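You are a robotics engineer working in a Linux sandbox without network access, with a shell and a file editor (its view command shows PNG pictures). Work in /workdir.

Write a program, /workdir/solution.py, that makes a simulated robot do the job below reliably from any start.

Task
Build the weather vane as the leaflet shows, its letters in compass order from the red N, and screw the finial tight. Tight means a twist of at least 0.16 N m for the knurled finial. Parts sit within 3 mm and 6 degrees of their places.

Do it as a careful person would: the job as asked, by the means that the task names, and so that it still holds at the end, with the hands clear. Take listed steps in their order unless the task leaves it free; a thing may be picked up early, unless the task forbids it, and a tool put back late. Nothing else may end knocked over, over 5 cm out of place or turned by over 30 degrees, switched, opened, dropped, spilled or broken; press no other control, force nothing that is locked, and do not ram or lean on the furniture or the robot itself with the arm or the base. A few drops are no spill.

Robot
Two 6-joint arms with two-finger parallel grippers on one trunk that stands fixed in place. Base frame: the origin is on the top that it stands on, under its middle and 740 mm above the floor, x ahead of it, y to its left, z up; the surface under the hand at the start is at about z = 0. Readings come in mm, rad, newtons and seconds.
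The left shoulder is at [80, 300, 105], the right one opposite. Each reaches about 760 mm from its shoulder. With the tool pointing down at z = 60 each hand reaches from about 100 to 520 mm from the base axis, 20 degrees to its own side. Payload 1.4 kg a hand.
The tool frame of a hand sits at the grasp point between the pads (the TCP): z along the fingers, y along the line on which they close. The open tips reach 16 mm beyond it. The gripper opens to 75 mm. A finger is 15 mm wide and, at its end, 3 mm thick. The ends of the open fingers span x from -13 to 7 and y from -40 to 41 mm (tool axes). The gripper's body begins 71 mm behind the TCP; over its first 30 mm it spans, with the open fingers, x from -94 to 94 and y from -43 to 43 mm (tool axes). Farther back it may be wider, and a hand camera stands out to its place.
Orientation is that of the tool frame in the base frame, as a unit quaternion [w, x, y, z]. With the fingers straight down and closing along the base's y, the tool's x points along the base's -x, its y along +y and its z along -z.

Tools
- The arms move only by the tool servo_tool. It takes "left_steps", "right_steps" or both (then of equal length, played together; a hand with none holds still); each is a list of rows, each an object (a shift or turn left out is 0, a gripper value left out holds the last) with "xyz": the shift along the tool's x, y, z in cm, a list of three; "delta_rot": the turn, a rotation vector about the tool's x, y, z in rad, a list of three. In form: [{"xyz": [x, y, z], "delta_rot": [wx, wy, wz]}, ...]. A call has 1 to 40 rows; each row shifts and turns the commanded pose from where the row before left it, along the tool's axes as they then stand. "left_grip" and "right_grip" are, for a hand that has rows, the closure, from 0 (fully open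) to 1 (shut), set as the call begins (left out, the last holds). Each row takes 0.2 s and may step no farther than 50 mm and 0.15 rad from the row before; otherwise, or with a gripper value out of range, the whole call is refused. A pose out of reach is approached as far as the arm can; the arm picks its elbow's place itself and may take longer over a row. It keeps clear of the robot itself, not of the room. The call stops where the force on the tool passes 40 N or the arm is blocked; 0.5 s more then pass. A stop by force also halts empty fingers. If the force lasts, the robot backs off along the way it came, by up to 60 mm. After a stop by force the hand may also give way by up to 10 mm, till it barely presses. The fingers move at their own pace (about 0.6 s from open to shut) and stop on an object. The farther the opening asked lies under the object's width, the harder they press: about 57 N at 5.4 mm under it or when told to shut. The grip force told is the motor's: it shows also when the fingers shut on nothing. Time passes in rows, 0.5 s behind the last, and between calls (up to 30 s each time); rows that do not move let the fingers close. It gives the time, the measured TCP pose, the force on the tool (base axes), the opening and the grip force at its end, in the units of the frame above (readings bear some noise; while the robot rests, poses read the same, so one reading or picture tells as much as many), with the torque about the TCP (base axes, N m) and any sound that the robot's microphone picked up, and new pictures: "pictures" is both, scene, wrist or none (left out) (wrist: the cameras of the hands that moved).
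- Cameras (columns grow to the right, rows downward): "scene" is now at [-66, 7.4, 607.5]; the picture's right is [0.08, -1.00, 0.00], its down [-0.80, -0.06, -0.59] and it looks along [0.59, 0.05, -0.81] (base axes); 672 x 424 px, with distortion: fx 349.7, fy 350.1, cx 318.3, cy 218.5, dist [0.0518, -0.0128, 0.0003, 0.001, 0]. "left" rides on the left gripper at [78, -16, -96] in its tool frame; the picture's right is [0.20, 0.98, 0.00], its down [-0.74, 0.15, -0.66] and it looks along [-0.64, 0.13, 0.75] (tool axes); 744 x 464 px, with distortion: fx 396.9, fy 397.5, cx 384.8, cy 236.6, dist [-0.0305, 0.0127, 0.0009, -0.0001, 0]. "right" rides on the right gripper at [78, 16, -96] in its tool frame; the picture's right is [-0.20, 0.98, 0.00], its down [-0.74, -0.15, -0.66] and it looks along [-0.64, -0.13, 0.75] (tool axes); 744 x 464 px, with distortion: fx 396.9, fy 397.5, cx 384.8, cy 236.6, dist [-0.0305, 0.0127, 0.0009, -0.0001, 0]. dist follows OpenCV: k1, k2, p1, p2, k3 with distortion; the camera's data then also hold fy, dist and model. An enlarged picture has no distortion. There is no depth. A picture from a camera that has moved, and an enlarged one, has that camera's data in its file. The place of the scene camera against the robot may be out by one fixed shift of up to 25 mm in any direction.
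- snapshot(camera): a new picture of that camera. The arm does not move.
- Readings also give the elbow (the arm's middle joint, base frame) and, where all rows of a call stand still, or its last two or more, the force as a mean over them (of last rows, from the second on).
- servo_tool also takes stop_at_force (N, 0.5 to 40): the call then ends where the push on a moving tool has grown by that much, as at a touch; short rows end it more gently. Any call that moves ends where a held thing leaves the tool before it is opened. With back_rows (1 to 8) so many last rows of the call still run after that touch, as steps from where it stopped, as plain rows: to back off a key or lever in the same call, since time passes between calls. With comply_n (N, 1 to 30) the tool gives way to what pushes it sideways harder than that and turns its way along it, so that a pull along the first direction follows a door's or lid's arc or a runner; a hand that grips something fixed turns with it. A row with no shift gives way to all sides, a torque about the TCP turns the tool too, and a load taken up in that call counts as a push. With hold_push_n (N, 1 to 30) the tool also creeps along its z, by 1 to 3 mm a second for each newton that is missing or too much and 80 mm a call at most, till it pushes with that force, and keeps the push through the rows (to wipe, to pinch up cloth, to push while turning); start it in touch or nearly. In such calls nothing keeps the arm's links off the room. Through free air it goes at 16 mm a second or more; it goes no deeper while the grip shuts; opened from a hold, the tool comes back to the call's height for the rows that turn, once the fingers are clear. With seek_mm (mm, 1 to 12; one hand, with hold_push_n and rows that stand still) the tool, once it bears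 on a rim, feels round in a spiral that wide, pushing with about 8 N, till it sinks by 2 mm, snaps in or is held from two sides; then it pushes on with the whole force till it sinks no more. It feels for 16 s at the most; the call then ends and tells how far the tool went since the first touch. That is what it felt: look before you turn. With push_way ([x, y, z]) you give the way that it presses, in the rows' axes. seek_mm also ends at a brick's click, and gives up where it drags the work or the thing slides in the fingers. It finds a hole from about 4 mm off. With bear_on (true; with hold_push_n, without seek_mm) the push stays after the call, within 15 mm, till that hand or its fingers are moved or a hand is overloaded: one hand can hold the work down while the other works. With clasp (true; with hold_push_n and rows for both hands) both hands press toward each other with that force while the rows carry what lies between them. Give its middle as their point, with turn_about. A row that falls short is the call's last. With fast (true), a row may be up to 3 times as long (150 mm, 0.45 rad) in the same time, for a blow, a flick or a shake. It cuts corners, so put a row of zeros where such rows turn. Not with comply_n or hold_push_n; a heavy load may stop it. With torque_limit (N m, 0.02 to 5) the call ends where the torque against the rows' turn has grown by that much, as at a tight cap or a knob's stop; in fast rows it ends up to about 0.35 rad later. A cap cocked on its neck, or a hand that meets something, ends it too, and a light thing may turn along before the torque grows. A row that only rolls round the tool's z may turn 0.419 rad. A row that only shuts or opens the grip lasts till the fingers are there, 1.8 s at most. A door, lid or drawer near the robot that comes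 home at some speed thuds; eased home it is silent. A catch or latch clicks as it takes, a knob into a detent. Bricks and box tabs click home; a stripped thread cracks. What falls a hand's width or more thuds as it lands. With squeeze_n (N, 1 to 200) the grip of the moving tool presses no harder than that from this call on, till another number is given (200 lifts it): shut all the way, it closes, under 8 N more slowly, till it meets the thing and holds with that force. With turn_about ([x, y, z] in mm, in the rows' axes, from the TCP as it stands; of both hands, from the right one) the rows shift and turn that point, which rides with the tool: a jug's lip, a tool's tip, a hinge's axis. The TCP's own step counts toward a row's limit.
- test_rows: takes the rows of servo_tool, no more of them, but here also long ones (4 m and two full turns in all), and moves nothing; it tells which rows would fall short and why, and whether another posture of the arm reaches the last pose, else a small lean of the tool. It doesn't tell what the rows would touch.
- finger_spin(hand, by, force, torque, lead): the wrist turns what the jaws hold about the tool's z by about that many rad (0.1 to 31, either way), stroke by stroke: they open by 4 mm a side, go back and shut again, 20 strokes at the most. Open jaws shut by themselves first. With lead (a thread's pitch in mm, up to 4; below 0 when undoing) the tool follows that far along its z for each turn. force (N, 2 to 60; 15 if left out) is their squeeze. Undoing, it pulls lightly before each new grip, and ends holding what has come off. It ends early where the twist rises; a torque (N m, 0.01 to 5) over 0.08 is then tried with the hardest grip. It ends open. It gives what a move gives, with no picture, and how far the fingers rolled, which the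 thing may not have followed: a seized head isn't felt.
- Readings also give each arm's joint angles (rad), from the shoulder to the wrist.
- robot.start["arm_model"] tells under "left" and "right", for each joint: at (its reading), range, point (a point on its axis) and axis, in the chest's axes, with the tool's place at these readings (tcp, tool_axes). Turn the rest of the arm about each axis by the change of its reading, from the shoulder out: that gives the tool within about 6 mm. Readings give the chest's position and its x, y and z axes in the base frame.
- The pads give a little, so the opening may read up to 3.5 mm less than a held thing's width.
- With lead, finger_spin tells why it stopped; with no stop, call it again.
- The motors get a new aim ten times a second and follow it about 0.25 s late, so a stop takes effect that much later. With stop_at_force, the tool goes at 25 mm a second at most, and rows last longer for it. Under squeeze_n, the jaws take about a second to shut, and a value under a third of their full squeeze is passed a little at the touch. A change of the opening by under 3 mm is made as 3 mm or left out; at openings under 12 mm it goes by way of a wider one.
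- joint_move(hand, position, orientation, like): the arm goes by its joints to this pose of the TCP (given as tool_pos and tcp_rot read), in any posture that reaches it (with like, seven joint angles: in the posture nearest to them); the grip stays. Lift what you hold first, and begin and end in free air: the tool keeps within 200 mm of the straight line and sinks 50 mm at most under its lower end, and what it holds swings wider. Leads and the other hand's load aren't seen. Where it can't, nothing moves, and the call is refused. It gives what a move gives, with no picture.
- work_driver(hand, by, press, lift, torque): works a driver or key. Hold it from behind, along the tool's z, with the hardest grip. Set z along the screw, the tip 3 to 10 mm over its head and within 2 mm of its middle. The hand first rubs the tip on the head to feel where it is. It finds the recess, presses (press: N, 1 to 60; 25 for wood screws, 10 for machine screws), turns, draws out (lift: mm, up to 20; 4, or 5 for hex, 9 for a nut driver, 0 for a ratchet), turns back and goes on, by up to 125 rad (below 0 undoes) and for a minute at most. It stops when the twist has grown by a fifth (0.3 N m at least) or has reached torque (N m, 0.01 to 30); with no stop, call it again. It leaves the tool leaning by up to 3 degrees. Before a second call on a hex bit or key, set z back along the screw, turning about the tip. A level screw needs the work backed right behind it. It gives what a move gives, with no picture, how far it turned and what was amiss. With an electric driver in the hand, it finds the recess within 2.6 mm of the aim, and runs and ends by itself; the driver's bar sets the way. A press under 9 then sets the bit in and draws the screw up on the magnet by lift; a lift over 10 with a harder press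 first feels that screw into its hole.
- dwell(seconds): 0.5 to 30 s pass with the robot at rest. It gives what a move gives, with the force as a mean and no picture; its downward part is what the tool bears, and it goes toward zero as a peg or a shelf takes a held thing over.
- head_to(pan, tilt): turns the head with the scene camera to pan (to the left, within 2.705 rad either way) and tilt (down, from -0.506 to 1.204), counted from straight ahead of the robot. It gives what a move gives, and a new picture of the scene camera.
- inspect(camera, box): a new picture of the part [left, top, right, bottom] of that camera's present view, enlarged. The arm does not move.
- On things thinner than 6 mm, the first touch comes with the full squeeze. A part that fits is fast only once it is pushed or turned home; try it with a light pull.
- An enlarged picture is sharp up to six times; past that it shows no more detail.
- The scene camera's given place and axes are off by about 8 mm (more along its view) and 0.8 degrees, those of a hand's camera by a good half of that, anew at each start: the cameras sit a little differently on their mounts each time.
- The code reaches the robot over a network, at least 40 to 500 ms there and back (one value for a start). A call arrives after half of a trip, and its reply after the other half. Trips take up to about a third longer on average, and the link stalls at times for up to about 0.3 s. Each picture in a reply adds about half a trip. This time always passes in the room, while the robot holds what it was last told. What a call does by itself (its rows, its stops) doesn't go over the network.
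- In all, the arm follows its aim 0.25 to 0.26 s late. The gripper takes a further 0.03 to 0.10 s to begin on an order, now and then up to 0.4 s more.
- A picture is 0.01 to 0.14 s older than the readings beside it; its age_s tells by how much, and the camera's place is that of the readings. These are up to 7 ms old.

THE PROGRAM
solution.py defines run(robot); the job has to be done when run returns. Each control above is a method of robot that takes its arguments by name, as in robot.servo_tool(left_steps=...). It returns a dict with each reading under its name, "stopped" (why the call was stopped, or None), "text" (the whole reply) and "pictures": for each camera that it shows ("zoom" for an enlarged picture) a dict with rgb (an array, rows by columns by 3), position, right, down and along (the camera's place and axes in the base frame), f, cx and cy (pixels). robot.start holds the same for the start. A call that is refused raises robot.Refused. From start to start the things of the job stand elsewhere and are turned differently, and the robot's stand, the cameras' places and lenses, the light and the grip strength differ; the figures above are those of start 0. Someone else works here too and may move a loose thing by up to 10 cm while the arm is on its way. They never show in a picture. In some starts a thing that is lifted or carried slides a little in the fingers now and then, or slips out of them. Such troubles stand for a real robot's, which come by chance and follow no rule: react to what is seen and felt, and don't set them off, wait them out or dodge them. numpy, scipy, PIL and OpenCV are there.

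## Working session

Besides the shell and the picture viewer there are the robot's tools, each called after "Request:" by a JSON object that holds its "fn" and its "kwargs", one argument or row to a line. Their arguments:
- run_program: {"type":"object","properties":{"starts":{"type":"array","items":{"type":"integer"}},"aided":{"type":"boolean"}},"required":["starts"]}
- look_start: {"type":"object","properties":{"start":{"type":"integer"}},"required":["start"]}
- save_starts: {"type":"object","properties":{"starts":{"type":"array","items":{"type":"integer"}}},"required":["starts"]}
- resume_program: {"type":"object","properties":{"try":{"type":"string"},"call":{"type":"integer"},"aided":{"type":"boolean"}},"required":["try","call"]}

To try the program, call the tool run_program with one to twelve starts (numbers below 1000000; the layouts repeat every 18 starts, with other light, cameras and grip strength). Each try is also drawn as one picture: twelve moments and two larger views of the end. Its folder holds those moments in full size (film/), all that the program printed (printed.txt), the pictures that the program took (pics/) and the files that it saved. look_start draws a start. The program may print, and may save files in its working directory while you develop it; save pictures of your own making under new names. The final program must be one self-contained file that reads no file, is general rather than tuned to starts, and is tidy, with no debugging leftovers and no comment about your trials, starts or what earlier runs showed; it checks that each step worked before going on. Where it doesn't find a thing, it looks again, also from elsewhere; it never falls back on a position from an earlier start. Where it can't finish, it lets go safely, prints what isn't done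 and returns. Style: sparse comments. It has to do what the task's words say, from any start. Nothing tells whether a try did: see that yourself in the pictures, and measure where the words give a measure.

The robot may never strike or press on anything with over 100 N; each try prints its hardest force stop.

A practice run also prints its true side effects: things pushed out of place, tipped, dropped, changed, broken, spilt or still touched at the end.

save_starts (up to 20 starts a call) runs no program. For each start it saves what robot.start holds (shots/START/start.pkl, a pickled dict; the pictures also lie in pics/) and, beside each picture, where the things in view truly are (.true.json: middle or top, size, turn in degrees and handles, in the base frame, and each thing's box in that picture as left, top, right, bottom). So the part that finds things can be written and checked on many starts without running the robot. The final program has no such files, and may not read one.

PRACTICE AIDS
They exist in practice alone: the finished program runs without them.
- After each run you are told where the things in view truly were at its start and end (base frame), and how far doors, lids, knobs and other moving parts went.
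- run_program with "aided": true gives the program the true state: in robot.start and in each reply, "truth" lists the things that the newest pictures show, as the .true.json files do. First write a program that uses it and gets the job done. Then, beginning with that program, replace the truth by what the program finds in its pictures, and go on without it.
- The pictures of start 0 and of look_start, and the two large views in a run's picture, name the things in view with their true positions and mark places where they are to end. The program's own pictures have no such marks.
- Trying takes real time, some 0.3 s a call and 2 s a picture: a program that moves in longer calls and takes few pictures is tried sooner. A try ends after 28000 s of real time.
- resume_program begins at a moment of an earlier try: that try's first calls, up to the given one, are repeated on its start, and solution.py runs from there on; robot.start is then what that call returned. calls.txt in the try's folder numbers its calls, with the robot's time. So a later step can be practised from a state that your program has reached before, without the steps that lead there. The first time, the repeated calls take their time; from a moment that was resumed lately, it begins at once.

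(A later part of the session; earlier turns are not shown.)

View /tmp/m.png

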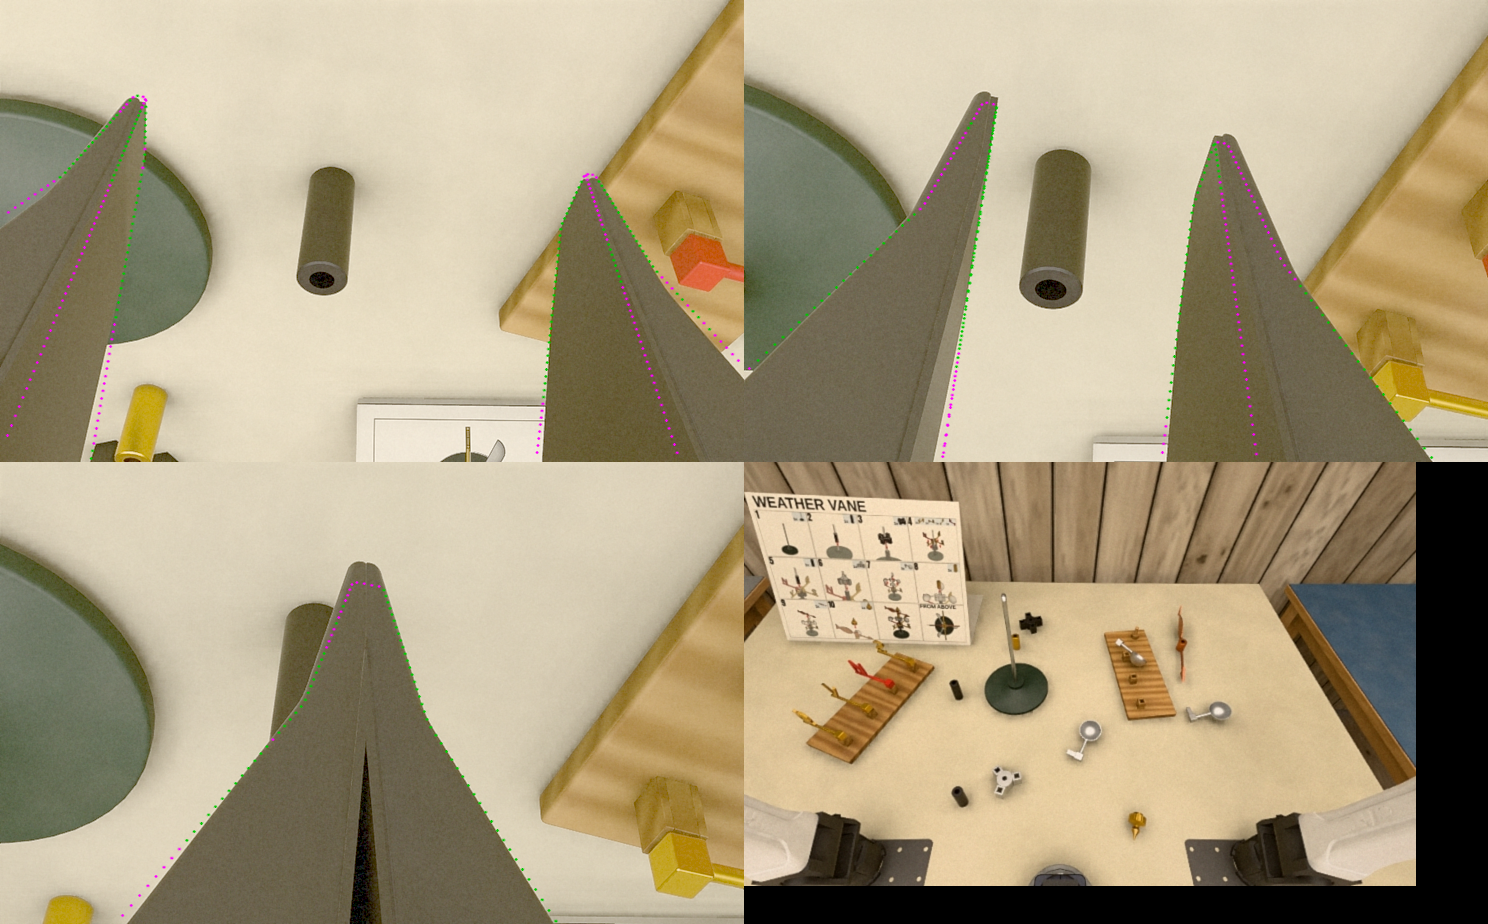

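Request:
{"fn": "run_program", "kwargs": {
  "starts": [19,20,21,22,23,24,25,26,27],
  "aided": true
}}

```text
start 19: the program ran to its end; ended at 32 s after 33 calls; force stops 0; side effects: none; picture: runs/013_start19/film.png
truly, at the start (base frame, mm): weather vane foot middle [380.0, 16.0, 126.0], turned -83.0 degrees; long sleeve middle [546.0, -42.0, 25.0], turned -59.0 degrees; four-way hub middle [183.0, 66.0, 11.0], turned 79.0 degrees; north letter middle [383.0, 338.0, 44.0], turned 58.0 degrees; east letter middle [274.0, 406.0, 44.0], turned 58.0 degrees; south letter middle [437.0, 304.0, 44.0], turned 58.0 degrees; west letter middle [328.0, 372.0, 44.0], turned 58.0 degrees; long sleeve middle [610.0, 50.0, 25.0], turned -78.0 degrees; three-way hub middle [330.0, -156.0, 11.0], turned 75.0 degrees; wind cup middle [526.0, -270.0, 23.0], turned 36.0 degrees; wind cup middle [252.0, -292.0, 9.0], turned 91.0 degrees; wind cup middle [371.0, 152.0, 9.0], turned 149.0 degrees; brass sleeve middle [243.0, 32.0, 20.0], turned -160.0 degrees; copper fish pointer middle [501.0, 5.0, 16.0], turned 89.0 degrees; knurled finial middle [260.0, 171.0, 14.0], turned -2.0 degrees; wind cup rack middle [418.0, -266.0, 22.0], turned -91.0 degrees
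truly, at the end (base frame, mm): weather vane foot middle [380.0, 16.0, 126.0], turned -83.0 degrees; long sleeve middle [546.0, -42.0, 25.0], turned -59.0 degrees; four-way hub middle [183.0, 66.0, 11.0], turned 79.0 degrees; north letter middle [383.0, 338.0, 44.0], turned 58.0 degrees; east letter middle [274.0, 406.0, 44.0], turned 58.0 degrees; south letter middle [437.0, 304.0, 44.0], turned 58.0 degrees; west letter middle [328.0, 372.0, 44.0], turned 58.0 degrees; long sleeve middle [610.0, 50.0, 25.0], turned -78.0 degrees; three-way hub middle [330.0, -156.0, 11.0], turned 75.0 degrees; wind cup middle [526.0, -270.0, 23.0], turned 36.0 degrees; wind cup middle [252.0, -292.0, 9.0], turned 91.0 degrees; wind cup middle [371.0, 152.0, 9.0], turned 149.0 degrees; brass sleeve middle [243.0, 32.0, 20.0], turned -160.0 degrees; copper fish pointer middle [501.0, 5.0, 16.0], turned 89.0 degrees; knurled finial middle [260.0, 171.0, 14.0], turned -2.0 degrees
left lag [ -5. -12.  15. -20. -11.   7.] [ 0. -1.  1. -1. -1.  1.]
left lag [  5.  15. -15.  12.   4.  10.] [ 1.  1. -1.  1. -1.  1.] 14.7
right lag [  4.  -9.  12. -20.  17.  -9.] [ 0. -1.  1. -1.  1. -1.]
right lag [ -4.  13. -12.  10.  -2.   2.] [-1.  1. -1.  1. -1.  1.] 29.3
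[ 27.06809957 156.55036946] [608.85828993 376.0198639 ] [4 3]

start 20: the program ran to its end; ended at 31 s after 33 calls; force stops 0; side effects: none; picture: runs/013_start20/film.png
truly, at the start (base frame, mm): weather vane foot middle [220.0, 79.0, 126.0], turned 122.0 degrees; long sleeve middle [249.0, -65.0, 25.0], turned 91.0 degrees; four-way hub middle [562.0, 59.0, 11.0], turned 18.0 degrees; north letter middle [371.0, 322.0, 44.0], turned 89.0 degrees; east letter middle [243.0, 324.0, 44.0], turned 89.0 degrees; south letter middle [435.0, 321.0, 44.0], turned 89.0 degrees; west letter middle [307.0, 323.0, 44.0], turned 89.0 degrees; long sleeve middle [410.0, 140.0, 25.0], turned -177.0 degrees; three-way hub middle [231.0, -359.0, 11.0], turned -49.0 degrees; wind cup middle [243.0, -160.0, 9.0], turned 57.0 degrees; wind cup middle [407.0, -31.0, 9.0], turned -142.0 degrees; wind cup middle [360.0, -206.0, 29.0], turned -99.0 degrees; brass sleeve middle [325.0, -49.0, 20.0], turned 81.0 degrees; copper fish pointer middle [525.0, -214.0, 16.0], turned 73.0 degrees; knurled finial middle [376.0, 183.0, 14.0], turned 3.0 degrees; letter rack middle [338.0, 303.0, 16.0], turned 89.0 degrees
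truly, at the end (base frame, mm): weather vane foot middle [220.0, 79.0, 126.0], turned 122.0 degrees; long sleeve middle [249.0, -65.0, 25.0], turned 91.0 degrees; four-way hub middle [562.0, 59.0, 11.0], turned 18.0 degrees; north letter middle [371.0, 322.0, 44.0], turned 89.0 degrees; east letter middle [243.0, 324.0, 44.0], turned 89.0 degrees; south letter middle [435.0, 321.0, 44.0], turned 89.0 degrees; west letter middle [307.0, 323.0, 44.0], turned 89.0 degrees; long sleeve middle [410.0, 140.0, 25.0], turned -177.0 degrees; three-way hub middle [231.0, -359.0, 11.0], turned -49.0 degrees; wind cup middle [243.0, -160.0, 9.0], turned 57.0 degrees; wind cup middle [407.0, -31.0, 9.0], turned -142.0 degrees; wind cup middle [360.0, -206.0, 29.0], turned -99.0 degrees; brass sleeve middle [325.0, -49.0, 20.0], turned 81.0 degrees; copper fish pointer middle [525.0, -214.0, 16.0], turned 73.0 degrees; knurled finial middle [376.0, 183.0, 14.0], turned 3.0 degrees
left lag [ -7. -13.  24. -26. -19.   3.] [ 0. -1.  1. -1. -1.  1.]
left lag [ 12.  14. -16.  12.  15.   1.] [ 1.  1. -1.  1.  1.  1.] 13.8
right lag [  0.  -1.   9. -15.   5. -11.] [ 0. -1.  1. -1.  1. -1.]
right lag [-10.  17. -23.  19.  -1.  -1.] [-1.  1. -1.  1.  1.  1.] 28.4
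[  0.         141.12063362] [672.         413.73093654] [4 3]

start 21: the program ran to its end; ended at 35 s after 33 calls; force stops 0; side effects: none; picture: runs/013_start21/film.png
truly, at the start (base frame, mm): weather vane foot middle [334.0, 30.0, 126.0], turned -83.0 degrees; long sleeve middle [226.0, 144.0, 25.0], turned -114.0 degrees; four-way hub middle [80.0, 95.0, 11.0], turned -176.0 degrees; north letter middle [305.0, 360.0, 44.0], turned 84.0 degrees; east letter middle [177.0, 372.0, 44.0], turned 84.0 degrees; south letter middle [368.0, 353.0, 44.0], turned 84.0 degrees; west letter middle [241.0, 366.0, 44.0], turned 84.0 degrees; long sleeve middle [561.0, 122.0, 25.0], turned -25.0 degrees; three-way hub middle [380.0, 169.0, 11.0], turned -69.0 degrees; wind cup middle [212.0, -249.0, 9.0], turned -136.0 degrees; wind cup middle [192.0, -116.0, 9.0], turned -146.0 degrees; wind cup middle [494.0, -96.0, 9.0], turned 108.0 degrees; brass sleeve middle [295.0, 153.0, 20.0], turned 165.0 degrees; copper fish pointer middle [578.0, -249.0, 16.0], turned 97.0 degrees; knurled finial middle [544.0, 55.0, 14.0], turned 44.0 degrees; wind cup rack middle [380.0, -274.0, 22.0], turned -94.0 degrees
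truly, at the end (base frame, mm): weather vane foot middle [334.0, 30.0, 126.0], turned -83.0 degrees; long sleeve middle [226.0, 144.0, 25.0], turned -114.0 degrees; four-way hub middle [80.0, 95.0, 11.0], turned -176.0 degrees; north letter middle [305.0, 360.0, 44.0], turned 84.0 degrees; east letter middle [177.0, 372.0, 44.0], turned 84.0 degrees; south letter middle [368.0, 353.0, 44.0], turned 84.0 degrees; west letter middle [241.0, 366.0, 44.0], turned 84.0 degrees; long sleeve middle [561.0, 122.0, 25.0], turned -25.0 degrees; three-way hub middle [380.0, 169.0, 11.0], turned -69.0 degrees; wind cup middle [212.0, -249.0, 9.0], turned -136.0 degrees; wind cup middle [192.0, -116.0, 9.0], turned -146.0 degrees; wind cup middle [494.0, -96.0, 9.0], turned 108.0 degrees; brass sleeve middle [295.0, 153.0, 20.0], turned 165.0 degrees; copper fish pointer middle [578.0, -249.0, 16.0], turned 97.0 degrees; knurled finial middle [544.0, 55.0, 14.0], turned 44.0 degrees
left lag [  5.  -5.  10. -16.  -8.  12.] [ 0. -1.  1. -1. -1.  1.]
left lag [  7.  21. -27.  16.  -5.  -6.] [ 1.  1. -1.  1. -1. -1.] 15.2
right lag [  4. -17.  24. -25.  12.  -5.] [ 0. -1.  1. -1.  1. -1.]
right lag [ -7.  12.  -9.   7. -10.  -4.] [-1.  1. -1.  1. -1. -1.] 30.6
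[  0.         140.61987952] [672.        413.1547462] [4 3]

start 22: the program ran to its end; ended at 33 s after 33 calls; force stops 0; side effects: none; picture: runs/013_start22/film.png
truly, at the start (base frame, mm): weather vane foot middle [516.0, -132.0, 126.0], turned 170.0 degrees; long sleeve middle [315.0, -174.0, 25.0], turned -97.0 degrees; four-way hub middle [379.0, -200.0, 11.0], turned 179.0 degrees; north letter middle [358.0, 162.0, 44.0], turned 109.0 degrees; east letter middle [237.0, 120.0, 44.0], turned 109.0 degrees; south letter middle [418.0, 183.0, 44.0], turned 109.0 degrees; west letter middle [297.0, 141.0, 44.0], turned 109.0 degrees; long sleeve middle [415.0, -17.0, 25.0], turned 124.0 degrees; three-way hub middle [327.0, -46.0, 11.0], turned 56.0 degrees; wind cup middle [207.0, -56.0, 9.0], turned -157.0 degrees; wind cup middle [572.0, -320.0, 9.0], turned -119.0 degrees; brass sleeve middle [253.0, -213.0, 20.0], turned 79.0 degrees; copper fish pointer middle [453.0, -452.0, 16.0], turned 0.0 degrees; knurled finial middle [172.0, -302.0, 14.0], turned 7.0 degrees; wind cup rack middle [413.0, -373.0, 22.0], turned -89.0 degrees; letter rack middle [334.0, 133.0, 16.0], turned 109.0 degrees
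truly, at the end (base frame, mm): weather vane foot middle [516.0, -132.0, 126.0], turned 170.0 degrees; long sleeve middle [315.0, -174.0, 25.0], turned -97.0 degrees; four-way hub middle [379.0, -200.0, 11.0], turned 179.0 degrees; north letter middle [358.0, 162.0, 44.0], turned 109.0 degrees; east letter middle [237.0, 120.0, 44.0], turned 109.0 degrees; south letter middle [418.0, 183.0, 44.0], turned 109.0 degrees; west letter middle [297.0, 141.0, 44.0], turned 109.0 degrees; long sleeve middle [415.0, -17.0, 25.0], turned 124.0 degrees; three-way hub middle [327.0, -46.0, 11.0], turned 56.0 degrees; wind cup middle [263.0, -431.0, 9.0], turned 73.0 degrees; wind cup middle [207.0, -56.0, 9.0], turned -157.0 degrees; wind cup middle [572.0, -320.0, 9.0], turned -119.0 degrees; brass sleeve middle [253.0, -213.0, 20.0], turned 79.0 degrees; copper fish pointer middle [453.0, -452.0, 16.0], turned 0.0 degrees; knurled finial middle [172.0, -302.0, 14.0], turned 7.0 degrees
left lag [  7. -13.  15. -18.   2.  16.] [ 0. -1.  1. -1. -1.  1.]
left lag [  6.  20. -24.  13.   1.  -4.] [ 1.  1. -1.  1. -1. -1.] 14.8
right lag [ -4. -10.  20. -24.   5. -11.] [ 0. -1.  1. -1.  1. -1.]
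right lag [-2.  3.  2.  3. -3.  3.] [-1.  1. -1.  1.  1.  1.] 29.9
[ 23.80678031 155.69489603] [611.93474701 377.72293427] [4 3]

start 23: the program ran to its end; ended at 34 s after 33 calls; force stops 0; side effects: none; picture: runs/013_start23/film.png
truly, at the start (base frame, mm): weather vane foot middle [340.0, 31.0, 126.0], turned -109.0 degrees; long sleeve middle [105.0, 70.0, 25.0], turned -23.0 degrees; four-way hub middle [97.0, 137.0, 11.0], turned -20.0 degrees; north letter middle [394.0, 283.0, 44.0], turned 90.0 degrees; east letter middle [266.0, 283.0, 44.0], turned 90.0 degrees; south letter middle [458.0, 282.0, 44.0], turned 90.0 degrees; west letter middle [330.0, 283.0, 44.0], turned 90.0 degrees; long sleeve middle [403.0, 184.0, 25.0], turned 4.0 degrees; three-way hub middle [167.0, -188.0, 11.0], turned -1.0 degrees; wind cup middle [462.0, -126.0, 9.0], turned 74.0 degrees; wind cup middle [342.0, -375.0, 9.0], turned 22.0 degrees; wind cup middle [424.0, -305.0, 11.0], turned -168.0 degrees; brass sleeve middle [357.0, 149.0, 20.0], turned 56.0 degrees; copper fish pointer middle [519.0, -127.0, 16.0], turned 73.0 degrees; knurled finial middle [206.0, -30.0, 14.0], turned -48.0 degrees; letter rack middle [362.0, 263.0, 16.0], turned 90.0 degrees
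truly, at the end (base frame, mm): weather vane foot middle [340.0, 31.0, 126.0], turned -109.0 degrees; long sleeve middle [105.0, 70.0, 25.0], turned -23.0 degrees; four-way hub middle [97.0, 137.0, 11.0], turned -20.0 degrees; north letter middle [394.0, 283.0, 44.0], turned 90.0 degrees; east letter middle [266.0, 283.0, 44.0], turned 90.0 degrees; south letter middle [458.0, 282.0, 44.0], turned 90.0 degrees; west letter middle [330.0, 283.0, 44.0], turned 90.0 degrees; long sleeve middle [403.0, 184.0, 25.0], turned 4.0 degrees; three-way hub middle [167.0, -188.0, 11.0], turned -1.0 degrees; wind cup middle [462.0, -126.0, 9.0], turned 74.0 degrees; wind cup middle [342.0, -375.0, 9.0], turned 22.0 degrees; wind cup middle [424.0, -305.0, 11.0], turned -168.0 degrees; brass sleeve middle [357.0, 149.0, 20.0], turned 56.0 degrees; copper fish pointer middle [519.0, -127.0, 16.0], turned 73.0 degrees; knurled finial middle [206.0, -30.0, 14.0], turned -48.0 degrees
left lag [ -2.  -9.  15. -17. -13.   6.] [ 0. -1.  1. -1. -1.  1.]
left lag [  4.  15. -23.  15.   6.  -1.] [ 1.  1. -1.  1.  1. -1.] 15.0
right lag [  1. -11.  11. -14.   4.  -8.] [ 0. -1.  1. -1.  1. -1.]
right lag [ -3.  17. -15.  10.  -2.  -1.] [-1.  1. -1.  1.  1. -1.] 29.6
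[ 13.5488685  153.32352264] [621.47002266 383.30965687] [4 3]

start 24: the program ran to its end; ended at 30 s after 33 calls; force stops 0; side effects: none; picture: runs/013_start24/film.png
truly, at the start (base frame, mm): weather vane foot middle [235.0, -16.0, 126.0], turned 109.0 degrees; long sleeve middle [545.0, -100.0, 25.0], turned -105.0 degrees; four-way hub middle [370.0, 26.0, 11.0], turned 82.0 degrees; north letter middle [326.0, 203.0, 44.0], turned 91.0 degrees; east letter middle [198.0, 202.0, 44.0], turned 91.0 degrees; south letter middle [390.0, 204.0, 44.0], turned 91.0 degrees; west letter middle [262.0, 202.0, 44.0], turned 91.0 degrees; long sleeve middle [451.0, -122.0, 25.0], turned 122.0 degrees; three-way hub middle [388.0, -74.0, 11.0], turned -96.0 degrees; wind cup middle [350.0, -207.0, 9.0], turned 123.0 degrees; wind cup middle [176.0, -300.0, 9.0], turned -65.0 degrees; wind cup middle [459.0, -423.0, 21.0], turned -134.0 degrees; brass sleeve middle [414.0, -170.0, 20.0], turned 43.0 degrees; copper fish pointer middle [569.0, -373.0, 16.0], turned -91.0 degrees; knurled finial middle [271.0, -296.0, 14.0], turned 115.0 degrees; wind cup rack middle [426.0, -409.0, 22.0], turned -96.0 degrees
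truly, at the end (base frame, mm): weather vane foot middle [235.0, -16.0, 126.0], turned 109.0 degrees; long sleeve middle [545.0, -100.0, 25.0], turned -105.0 degrees; four-way hub middle [370.0, 26.0, 11.0], turned 82.0 degrees; north letter middle [326.0, 203.0, 44.0], turned 91.0 degrees; east letter middle [198.0, 202.0, 44.0], turned 91.0 degrees; south letter middle [390.0, 204.0, 44.0], turned 91.0 degrees; west letter middle [262.0, 202.0, 44.0], turned 91.0 degrees; long sleeve middle [451.0, -122.0, 25.0], turned 122.0 degrees; three-way hub middle [388.0, -74.0, 11.0], turned -96.0 degrees; wind cup middle [350.0, -207.0, 9.0], turned 123.0 degrees; wind cup middle [176.0, -300.0, 9.0], turned -65.0 degrees; wind cup middle [459.0, -423.0, 21.0], turned -134.0 degrees; brass sleeve middle [414.0, -170.0, 20.0], turned 43.0 degrees; copper fish pointer middle [569.0, -373.0, 16.0], turned -91.0 degrees; knurled finial middle [271.0, -296.0, 14.0], turned 115.0 degrees
left lag [  3. -11.  16. -23.  -7.  12.] [ 0. -1.  1. -1. -1.  1.]
left lag [  5.  27. -31.  14.   4.  -1.] [ 1.  1. -1.  1. -1. -1.] 14.1
right lag [ -2.  -7.  10. -16.   6.  -8.] [ 0. -1.  1. -1.  1. -1.]
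right lag [ -6.  14. -18.  22.   3.   3.] [-1.  1. -1.  1.  1. -1.] 27.8
[  0.         145.46876045] [662.11402357 404.55522778] [4 3]

start 25: the program ran to its end; ended at 41 s after 33 calls; force stops 0; side effects: none; picture: runs/013_start25/film.png
truly, at the start (base frame, mm): weather vane foot middle [374.0, -103.0, 126.0], turned -107.0 degrees; long sleeve middle [466.0, 69.0, 25.0], turned -110.0 degrees; four-way hub middle [404.0, 63.0, 11.0], turned 76.0 degrees; north letter middle [413.0, 270.0, 44.0], turned 95.0 degrees; east letter middle [286.0, 260.0, 44.0], turned 95.0 degrees; south letter middle [477.0, 276.0, 44.0], turned 95.0 degrees; west letter middle [350.0, 265.0, 44.0], turned 95.0 degrees; long sleeve middle [106.0, 116.0, 25.0], turned 174.0 degrees; three-way hub middle [155.0, -194.0, 11.0], turned 71.0 degrees; wind cup middle [510.0, -155.0, 9.0], turned -100.0 degrees; wind cup middle [240.0, -426.0, 9.0], turned 69.0 degrees; wind cup middle [398.0, -421.0, 12.0], turned -85.0 degrees; brass sleeve middle [189.0, -75.0, 20.0], turned 157.0 degrees; copper fish pointer middle [594.0, -321.0, 16.0], turned -62.0 degrees; knurled finial middle [231.0, 56.0, 14.0], turned -58.0 degrees; letter rack middle [383.0, 248.0, 16.0], turned 95.0 degrees
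truly, at the end (base frame, mm): weather vane foot middle [374.0, -103.0, 126.0], turned -107.0 degrees; long sleeve middle [466.0, 69.0, 25.0], turned -110.0 degrees; four-way hub middle [404.0, 63.0, 11.0], turned 76.0 degrees; north letter middle [413.0, 270.0, 44.0], turned 95.0 degrees; east letter middle [286.0, 260.0, 44.0], turned 95.0 degrees; south letter middle [477.0, 276.0, 44.0], turned 95.0 degrees; west letter middle [350.0, 265.0, 44.0], turned 95.0 degrees; long sleeve middle [106.0, 116.0, 25.0], turned 174.0 degrees; three-way hub middle [155.0, -194.0, 11.0], turned 71.0 degrees; wind cup middle [510.0, -155.0, 9.0], turned -100.0 degrees; wind cup middle [240.0, -426.0, 9.0], turned 69.0 degrees; wind cup middle [398.0, -421.0, 12.0], turned -85.0 degrees; brass sleeve middle [189.0, -75.0, 20.0], turned 157.0 degrees; copper fish pointer middle [594.0, -321.0, 16.0], turned -62.0 degrees; knurled finial middle [231.0, 56.0, 14.0], turned -58.0 degrees
left lag [ -1. -10.  18. -21. -10.  11.] [ 0. -1.  1. -1. -1.  1.]
left lag [  9.  13. -13.  11.   2.   5.] [ 1.  1. -1.  1. -1. -1.] 17.1
right lag [  2.  -3.   8. -15.  13.  -8.] [ 0. -1.  1. -1.  1. -1.]
right lag [ -4.  10. -18.  14.  -3.   4.] [-1.  1. -1.  1. -1. -1.] 33.6
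[ 39.47375633 158.709233  ] [596.32265664 368.90966347] [4 3]

start 26: the program ran to its end; ended at 37 s after 33 calls; force stops 0; side effects: none; picture: runs/013_start26/film.png
truly, at the start (base frame, mm): weather vane foot middle [291.0, 96.0, 126.0], turned -89.0 degrees; long sleeve middle [442.0, 466.0, 25.0], turned -165.0 degrees; four-way hub middle [355.0, 226.0, 11.0], turned -141.0 degrees; north letter middle [367.0, 374.0, 44.0], turned 90.0 degrees; east letter middle [239.0, 373.0, 44.0], turned 90.0 degrees; south letter middle [431.0, 374.0, 44.0], turned 90.0 degrees; west letter middle [303.0, 374.0, 44.0], turned 90.0 degrees; long sleeve middle [214.0, -13.0, 25.0], turned 113.0 degrees; three-way hub middle [232.0, 217.0, 11.0], turned -67.0 degrees; wind cup middle [335.0, -266.0, 9.0], turned 167.0 degrees; wind cup middle [145.0, 50.0, 9.0], turned 151.0 degrees; wind cup middle [426.0, 35.0, 9.0], turned -33.0 degrees; brass sleeve middle [432.0, 114.0, 20.0], turned 52.0 degrees; copper fish pointer middle [580.0, -233.0, 16.0], turned 160.0 degrees; knurled finial middle [193.0, -76.0, 14.0], turned -22.0 degrees; letter rack middle [335.0, 354.0, 16.0], turned 90.0 degrees
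truly, at the end (base frame, mm): weather vane foot middle [291.0, 96.0, 126.0], turned -89.0 degrees; long sleeve middle [442.0, 466.0, 25.0], turned -165.0 degrees; four-way hub middle [355.0, 226.0, 11.0], turned -141.0 degrees; north letter middle [367.0, 374.0, 44.0], turned 90.0 degrees; east letter middle [239.0, 373.0, 44.0], turned 90.0 degrees; south letter middle [431.0, 374.0, 44.0], turned 90.0 degrees; west letter middle [303.0, 374.0, 44.0], turned 90.0 degrees; long sleeve middle [214.0, -13.0, 25.0], turned 113.0 degrees; three-way hub middle [232.0, 217.0, 11.0], turned -67.0 degrees; wind cup middle [335.0, -266.0, 9.0], turned 167.0 degrees; wind cup middle [145.0, 50.0, 9.0], turned 151.0 degrees; wind cup middle [426.0, 35.0, 9.0], turned -33.0 degrees; brass sleeve middle [432.0, 114.0, 20.0], turned 52.0 degrees; copper fish pointer middle [580.0, -233.0, 16.0], turned 160.0 degrees; knurled finial middle [193.0, -76.0, 14.0], turned -22.0 degrees; amber gift box middle [130.0, -950.0, 11.0], turned -10.0 degrees
left lag [ -3.  -7.  10. -15. -12.   7.] [ 0. -1.  1. -1. -1.  1.]
left lag [  3.  15. -24.  17.   8.  -3.] [ 1.  1. -1.  1.  1.  1.] 15.6
right lag [  6.  -3.   7. -15.   7.  -9.] [ 0. -1.  1. -1.  1. -1.]
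right lag [ -1.  18. -27.  17.   1.  -4.] [-1.  1. -1.  1.  1. -1.] 31.4
[ 24.93663044 156.27691115] [610.95931339 377.3403117 ] [4 3]

start 27: the program ran to its end; ended at 38 s after 33 calls; force stops 0; side effects: none; picture: runs/013_start27/film.png
truly, at the start (base frame, mm): weather vane foot middle [154.0, 71.0, 126.0], turned -67.0 degrees; long sleeve middle [186.0, 230.0, 25.0], turned 58.0 degrees; four-way hub middle [327.0, 151.0, 11.0], turned -154.0 degrees; north letter middle [443.0, 287.0, 44.0], turned 82.0 degrees; east letter middle [316.0, 303.0, 44.0], turned 82.0 degrees; south letter middle [506.0, 278.0, 44.0], turned 82.0 degrees; west letter middle [379.0, 295.0, 44.0], turned 82.0 degrees; long sleeve middle [406.0, 69.0, 25.0], turned 135.0 degrees; three-way hub middle [501.0, -134.0, 11.0], turned 8.0 degrees; wind cup middle [452.0, -61.0, 9.0], turned -10.0 degrees; wind cup middle [241.0, -58.0, 9.0], turned 138.0 degrees; wind cup middle [348.0, -76.0, 9.0], turned 143.0 degrees; brass sleeve middle [402.0, -190.0, 20.0], turned 133.0 degrees; copper fish pointer middle [488.0, -409.0, 9.0], turned 42.0 degrees; knurled finial middle [504.0, 32.0, 14.0], turned -146.0 degrees; letter rack middle [409.0, 271.0, 16.0], turned 82.0 degrees
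truly, at the end (base frame, mm): weather vane foot middle [154.0, 71.0, 126.0], turned -67.0 degrees; long sleeve middle [186.0, 230.0, 25.0], turned 58.0 degrees; four-way hub middle [327.0, 151.0, 11.0], turned -154.0 degrees; north letter middle [443.0, 287.0, 44.0], turned 82.0 degrees; east letter middle [316.0, 303.0, 44.0], turned 82.0 degrees; south letter middle [506.0, 278.0, 44.0], turned 82.0 degrees; west letter middle [379.0, 295.0, 44.0], turned 82.0 degrees; long sleeve middle [406.0, 69.0, 25.0], turned 135.0 degrees; three-way hub middle [501.0, -134.0, 11.0], turned 8.0 degrees; wind cup middle [452.0, -61.0, 9.0], turned -10.0 degrees; wind cup middle [241.0, -58.0, 9.0], turned 138.0 degrees; wind cup middle [348.0, -76.0, 9.0], turned 143.0 degrees; brass sleeve middle [402.0, -190.0, 20.0], turned 133.0 degrees; copper fish pointer middle [488.0, -409.0, 9.0], turned 42.0 degrees; knurled finial middle [504.0, 32.0, 14.0], turned -146.0 degrees
left lag [  2.  -9.  17. -21.  -2.   5.] [ 0. -1.  1. -1. -1.  1.]
left lag [  6.  23. -35.  26.   2.  -7.] [ 1.  1. -1.  1. -1.  1.] 16.3
right lag [ -3.  -9.  10. -12.   5. -14.] [ 0. -1.  1. -1.  1. -1.]
right lag [ -3.  22. -38.  23.   5.   6.] [-1.  1. -1.  1.  1. -1.] 32.5
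[ 11.94538441 153.61626548] [623.91952009 384.49778223] [4 3]
```

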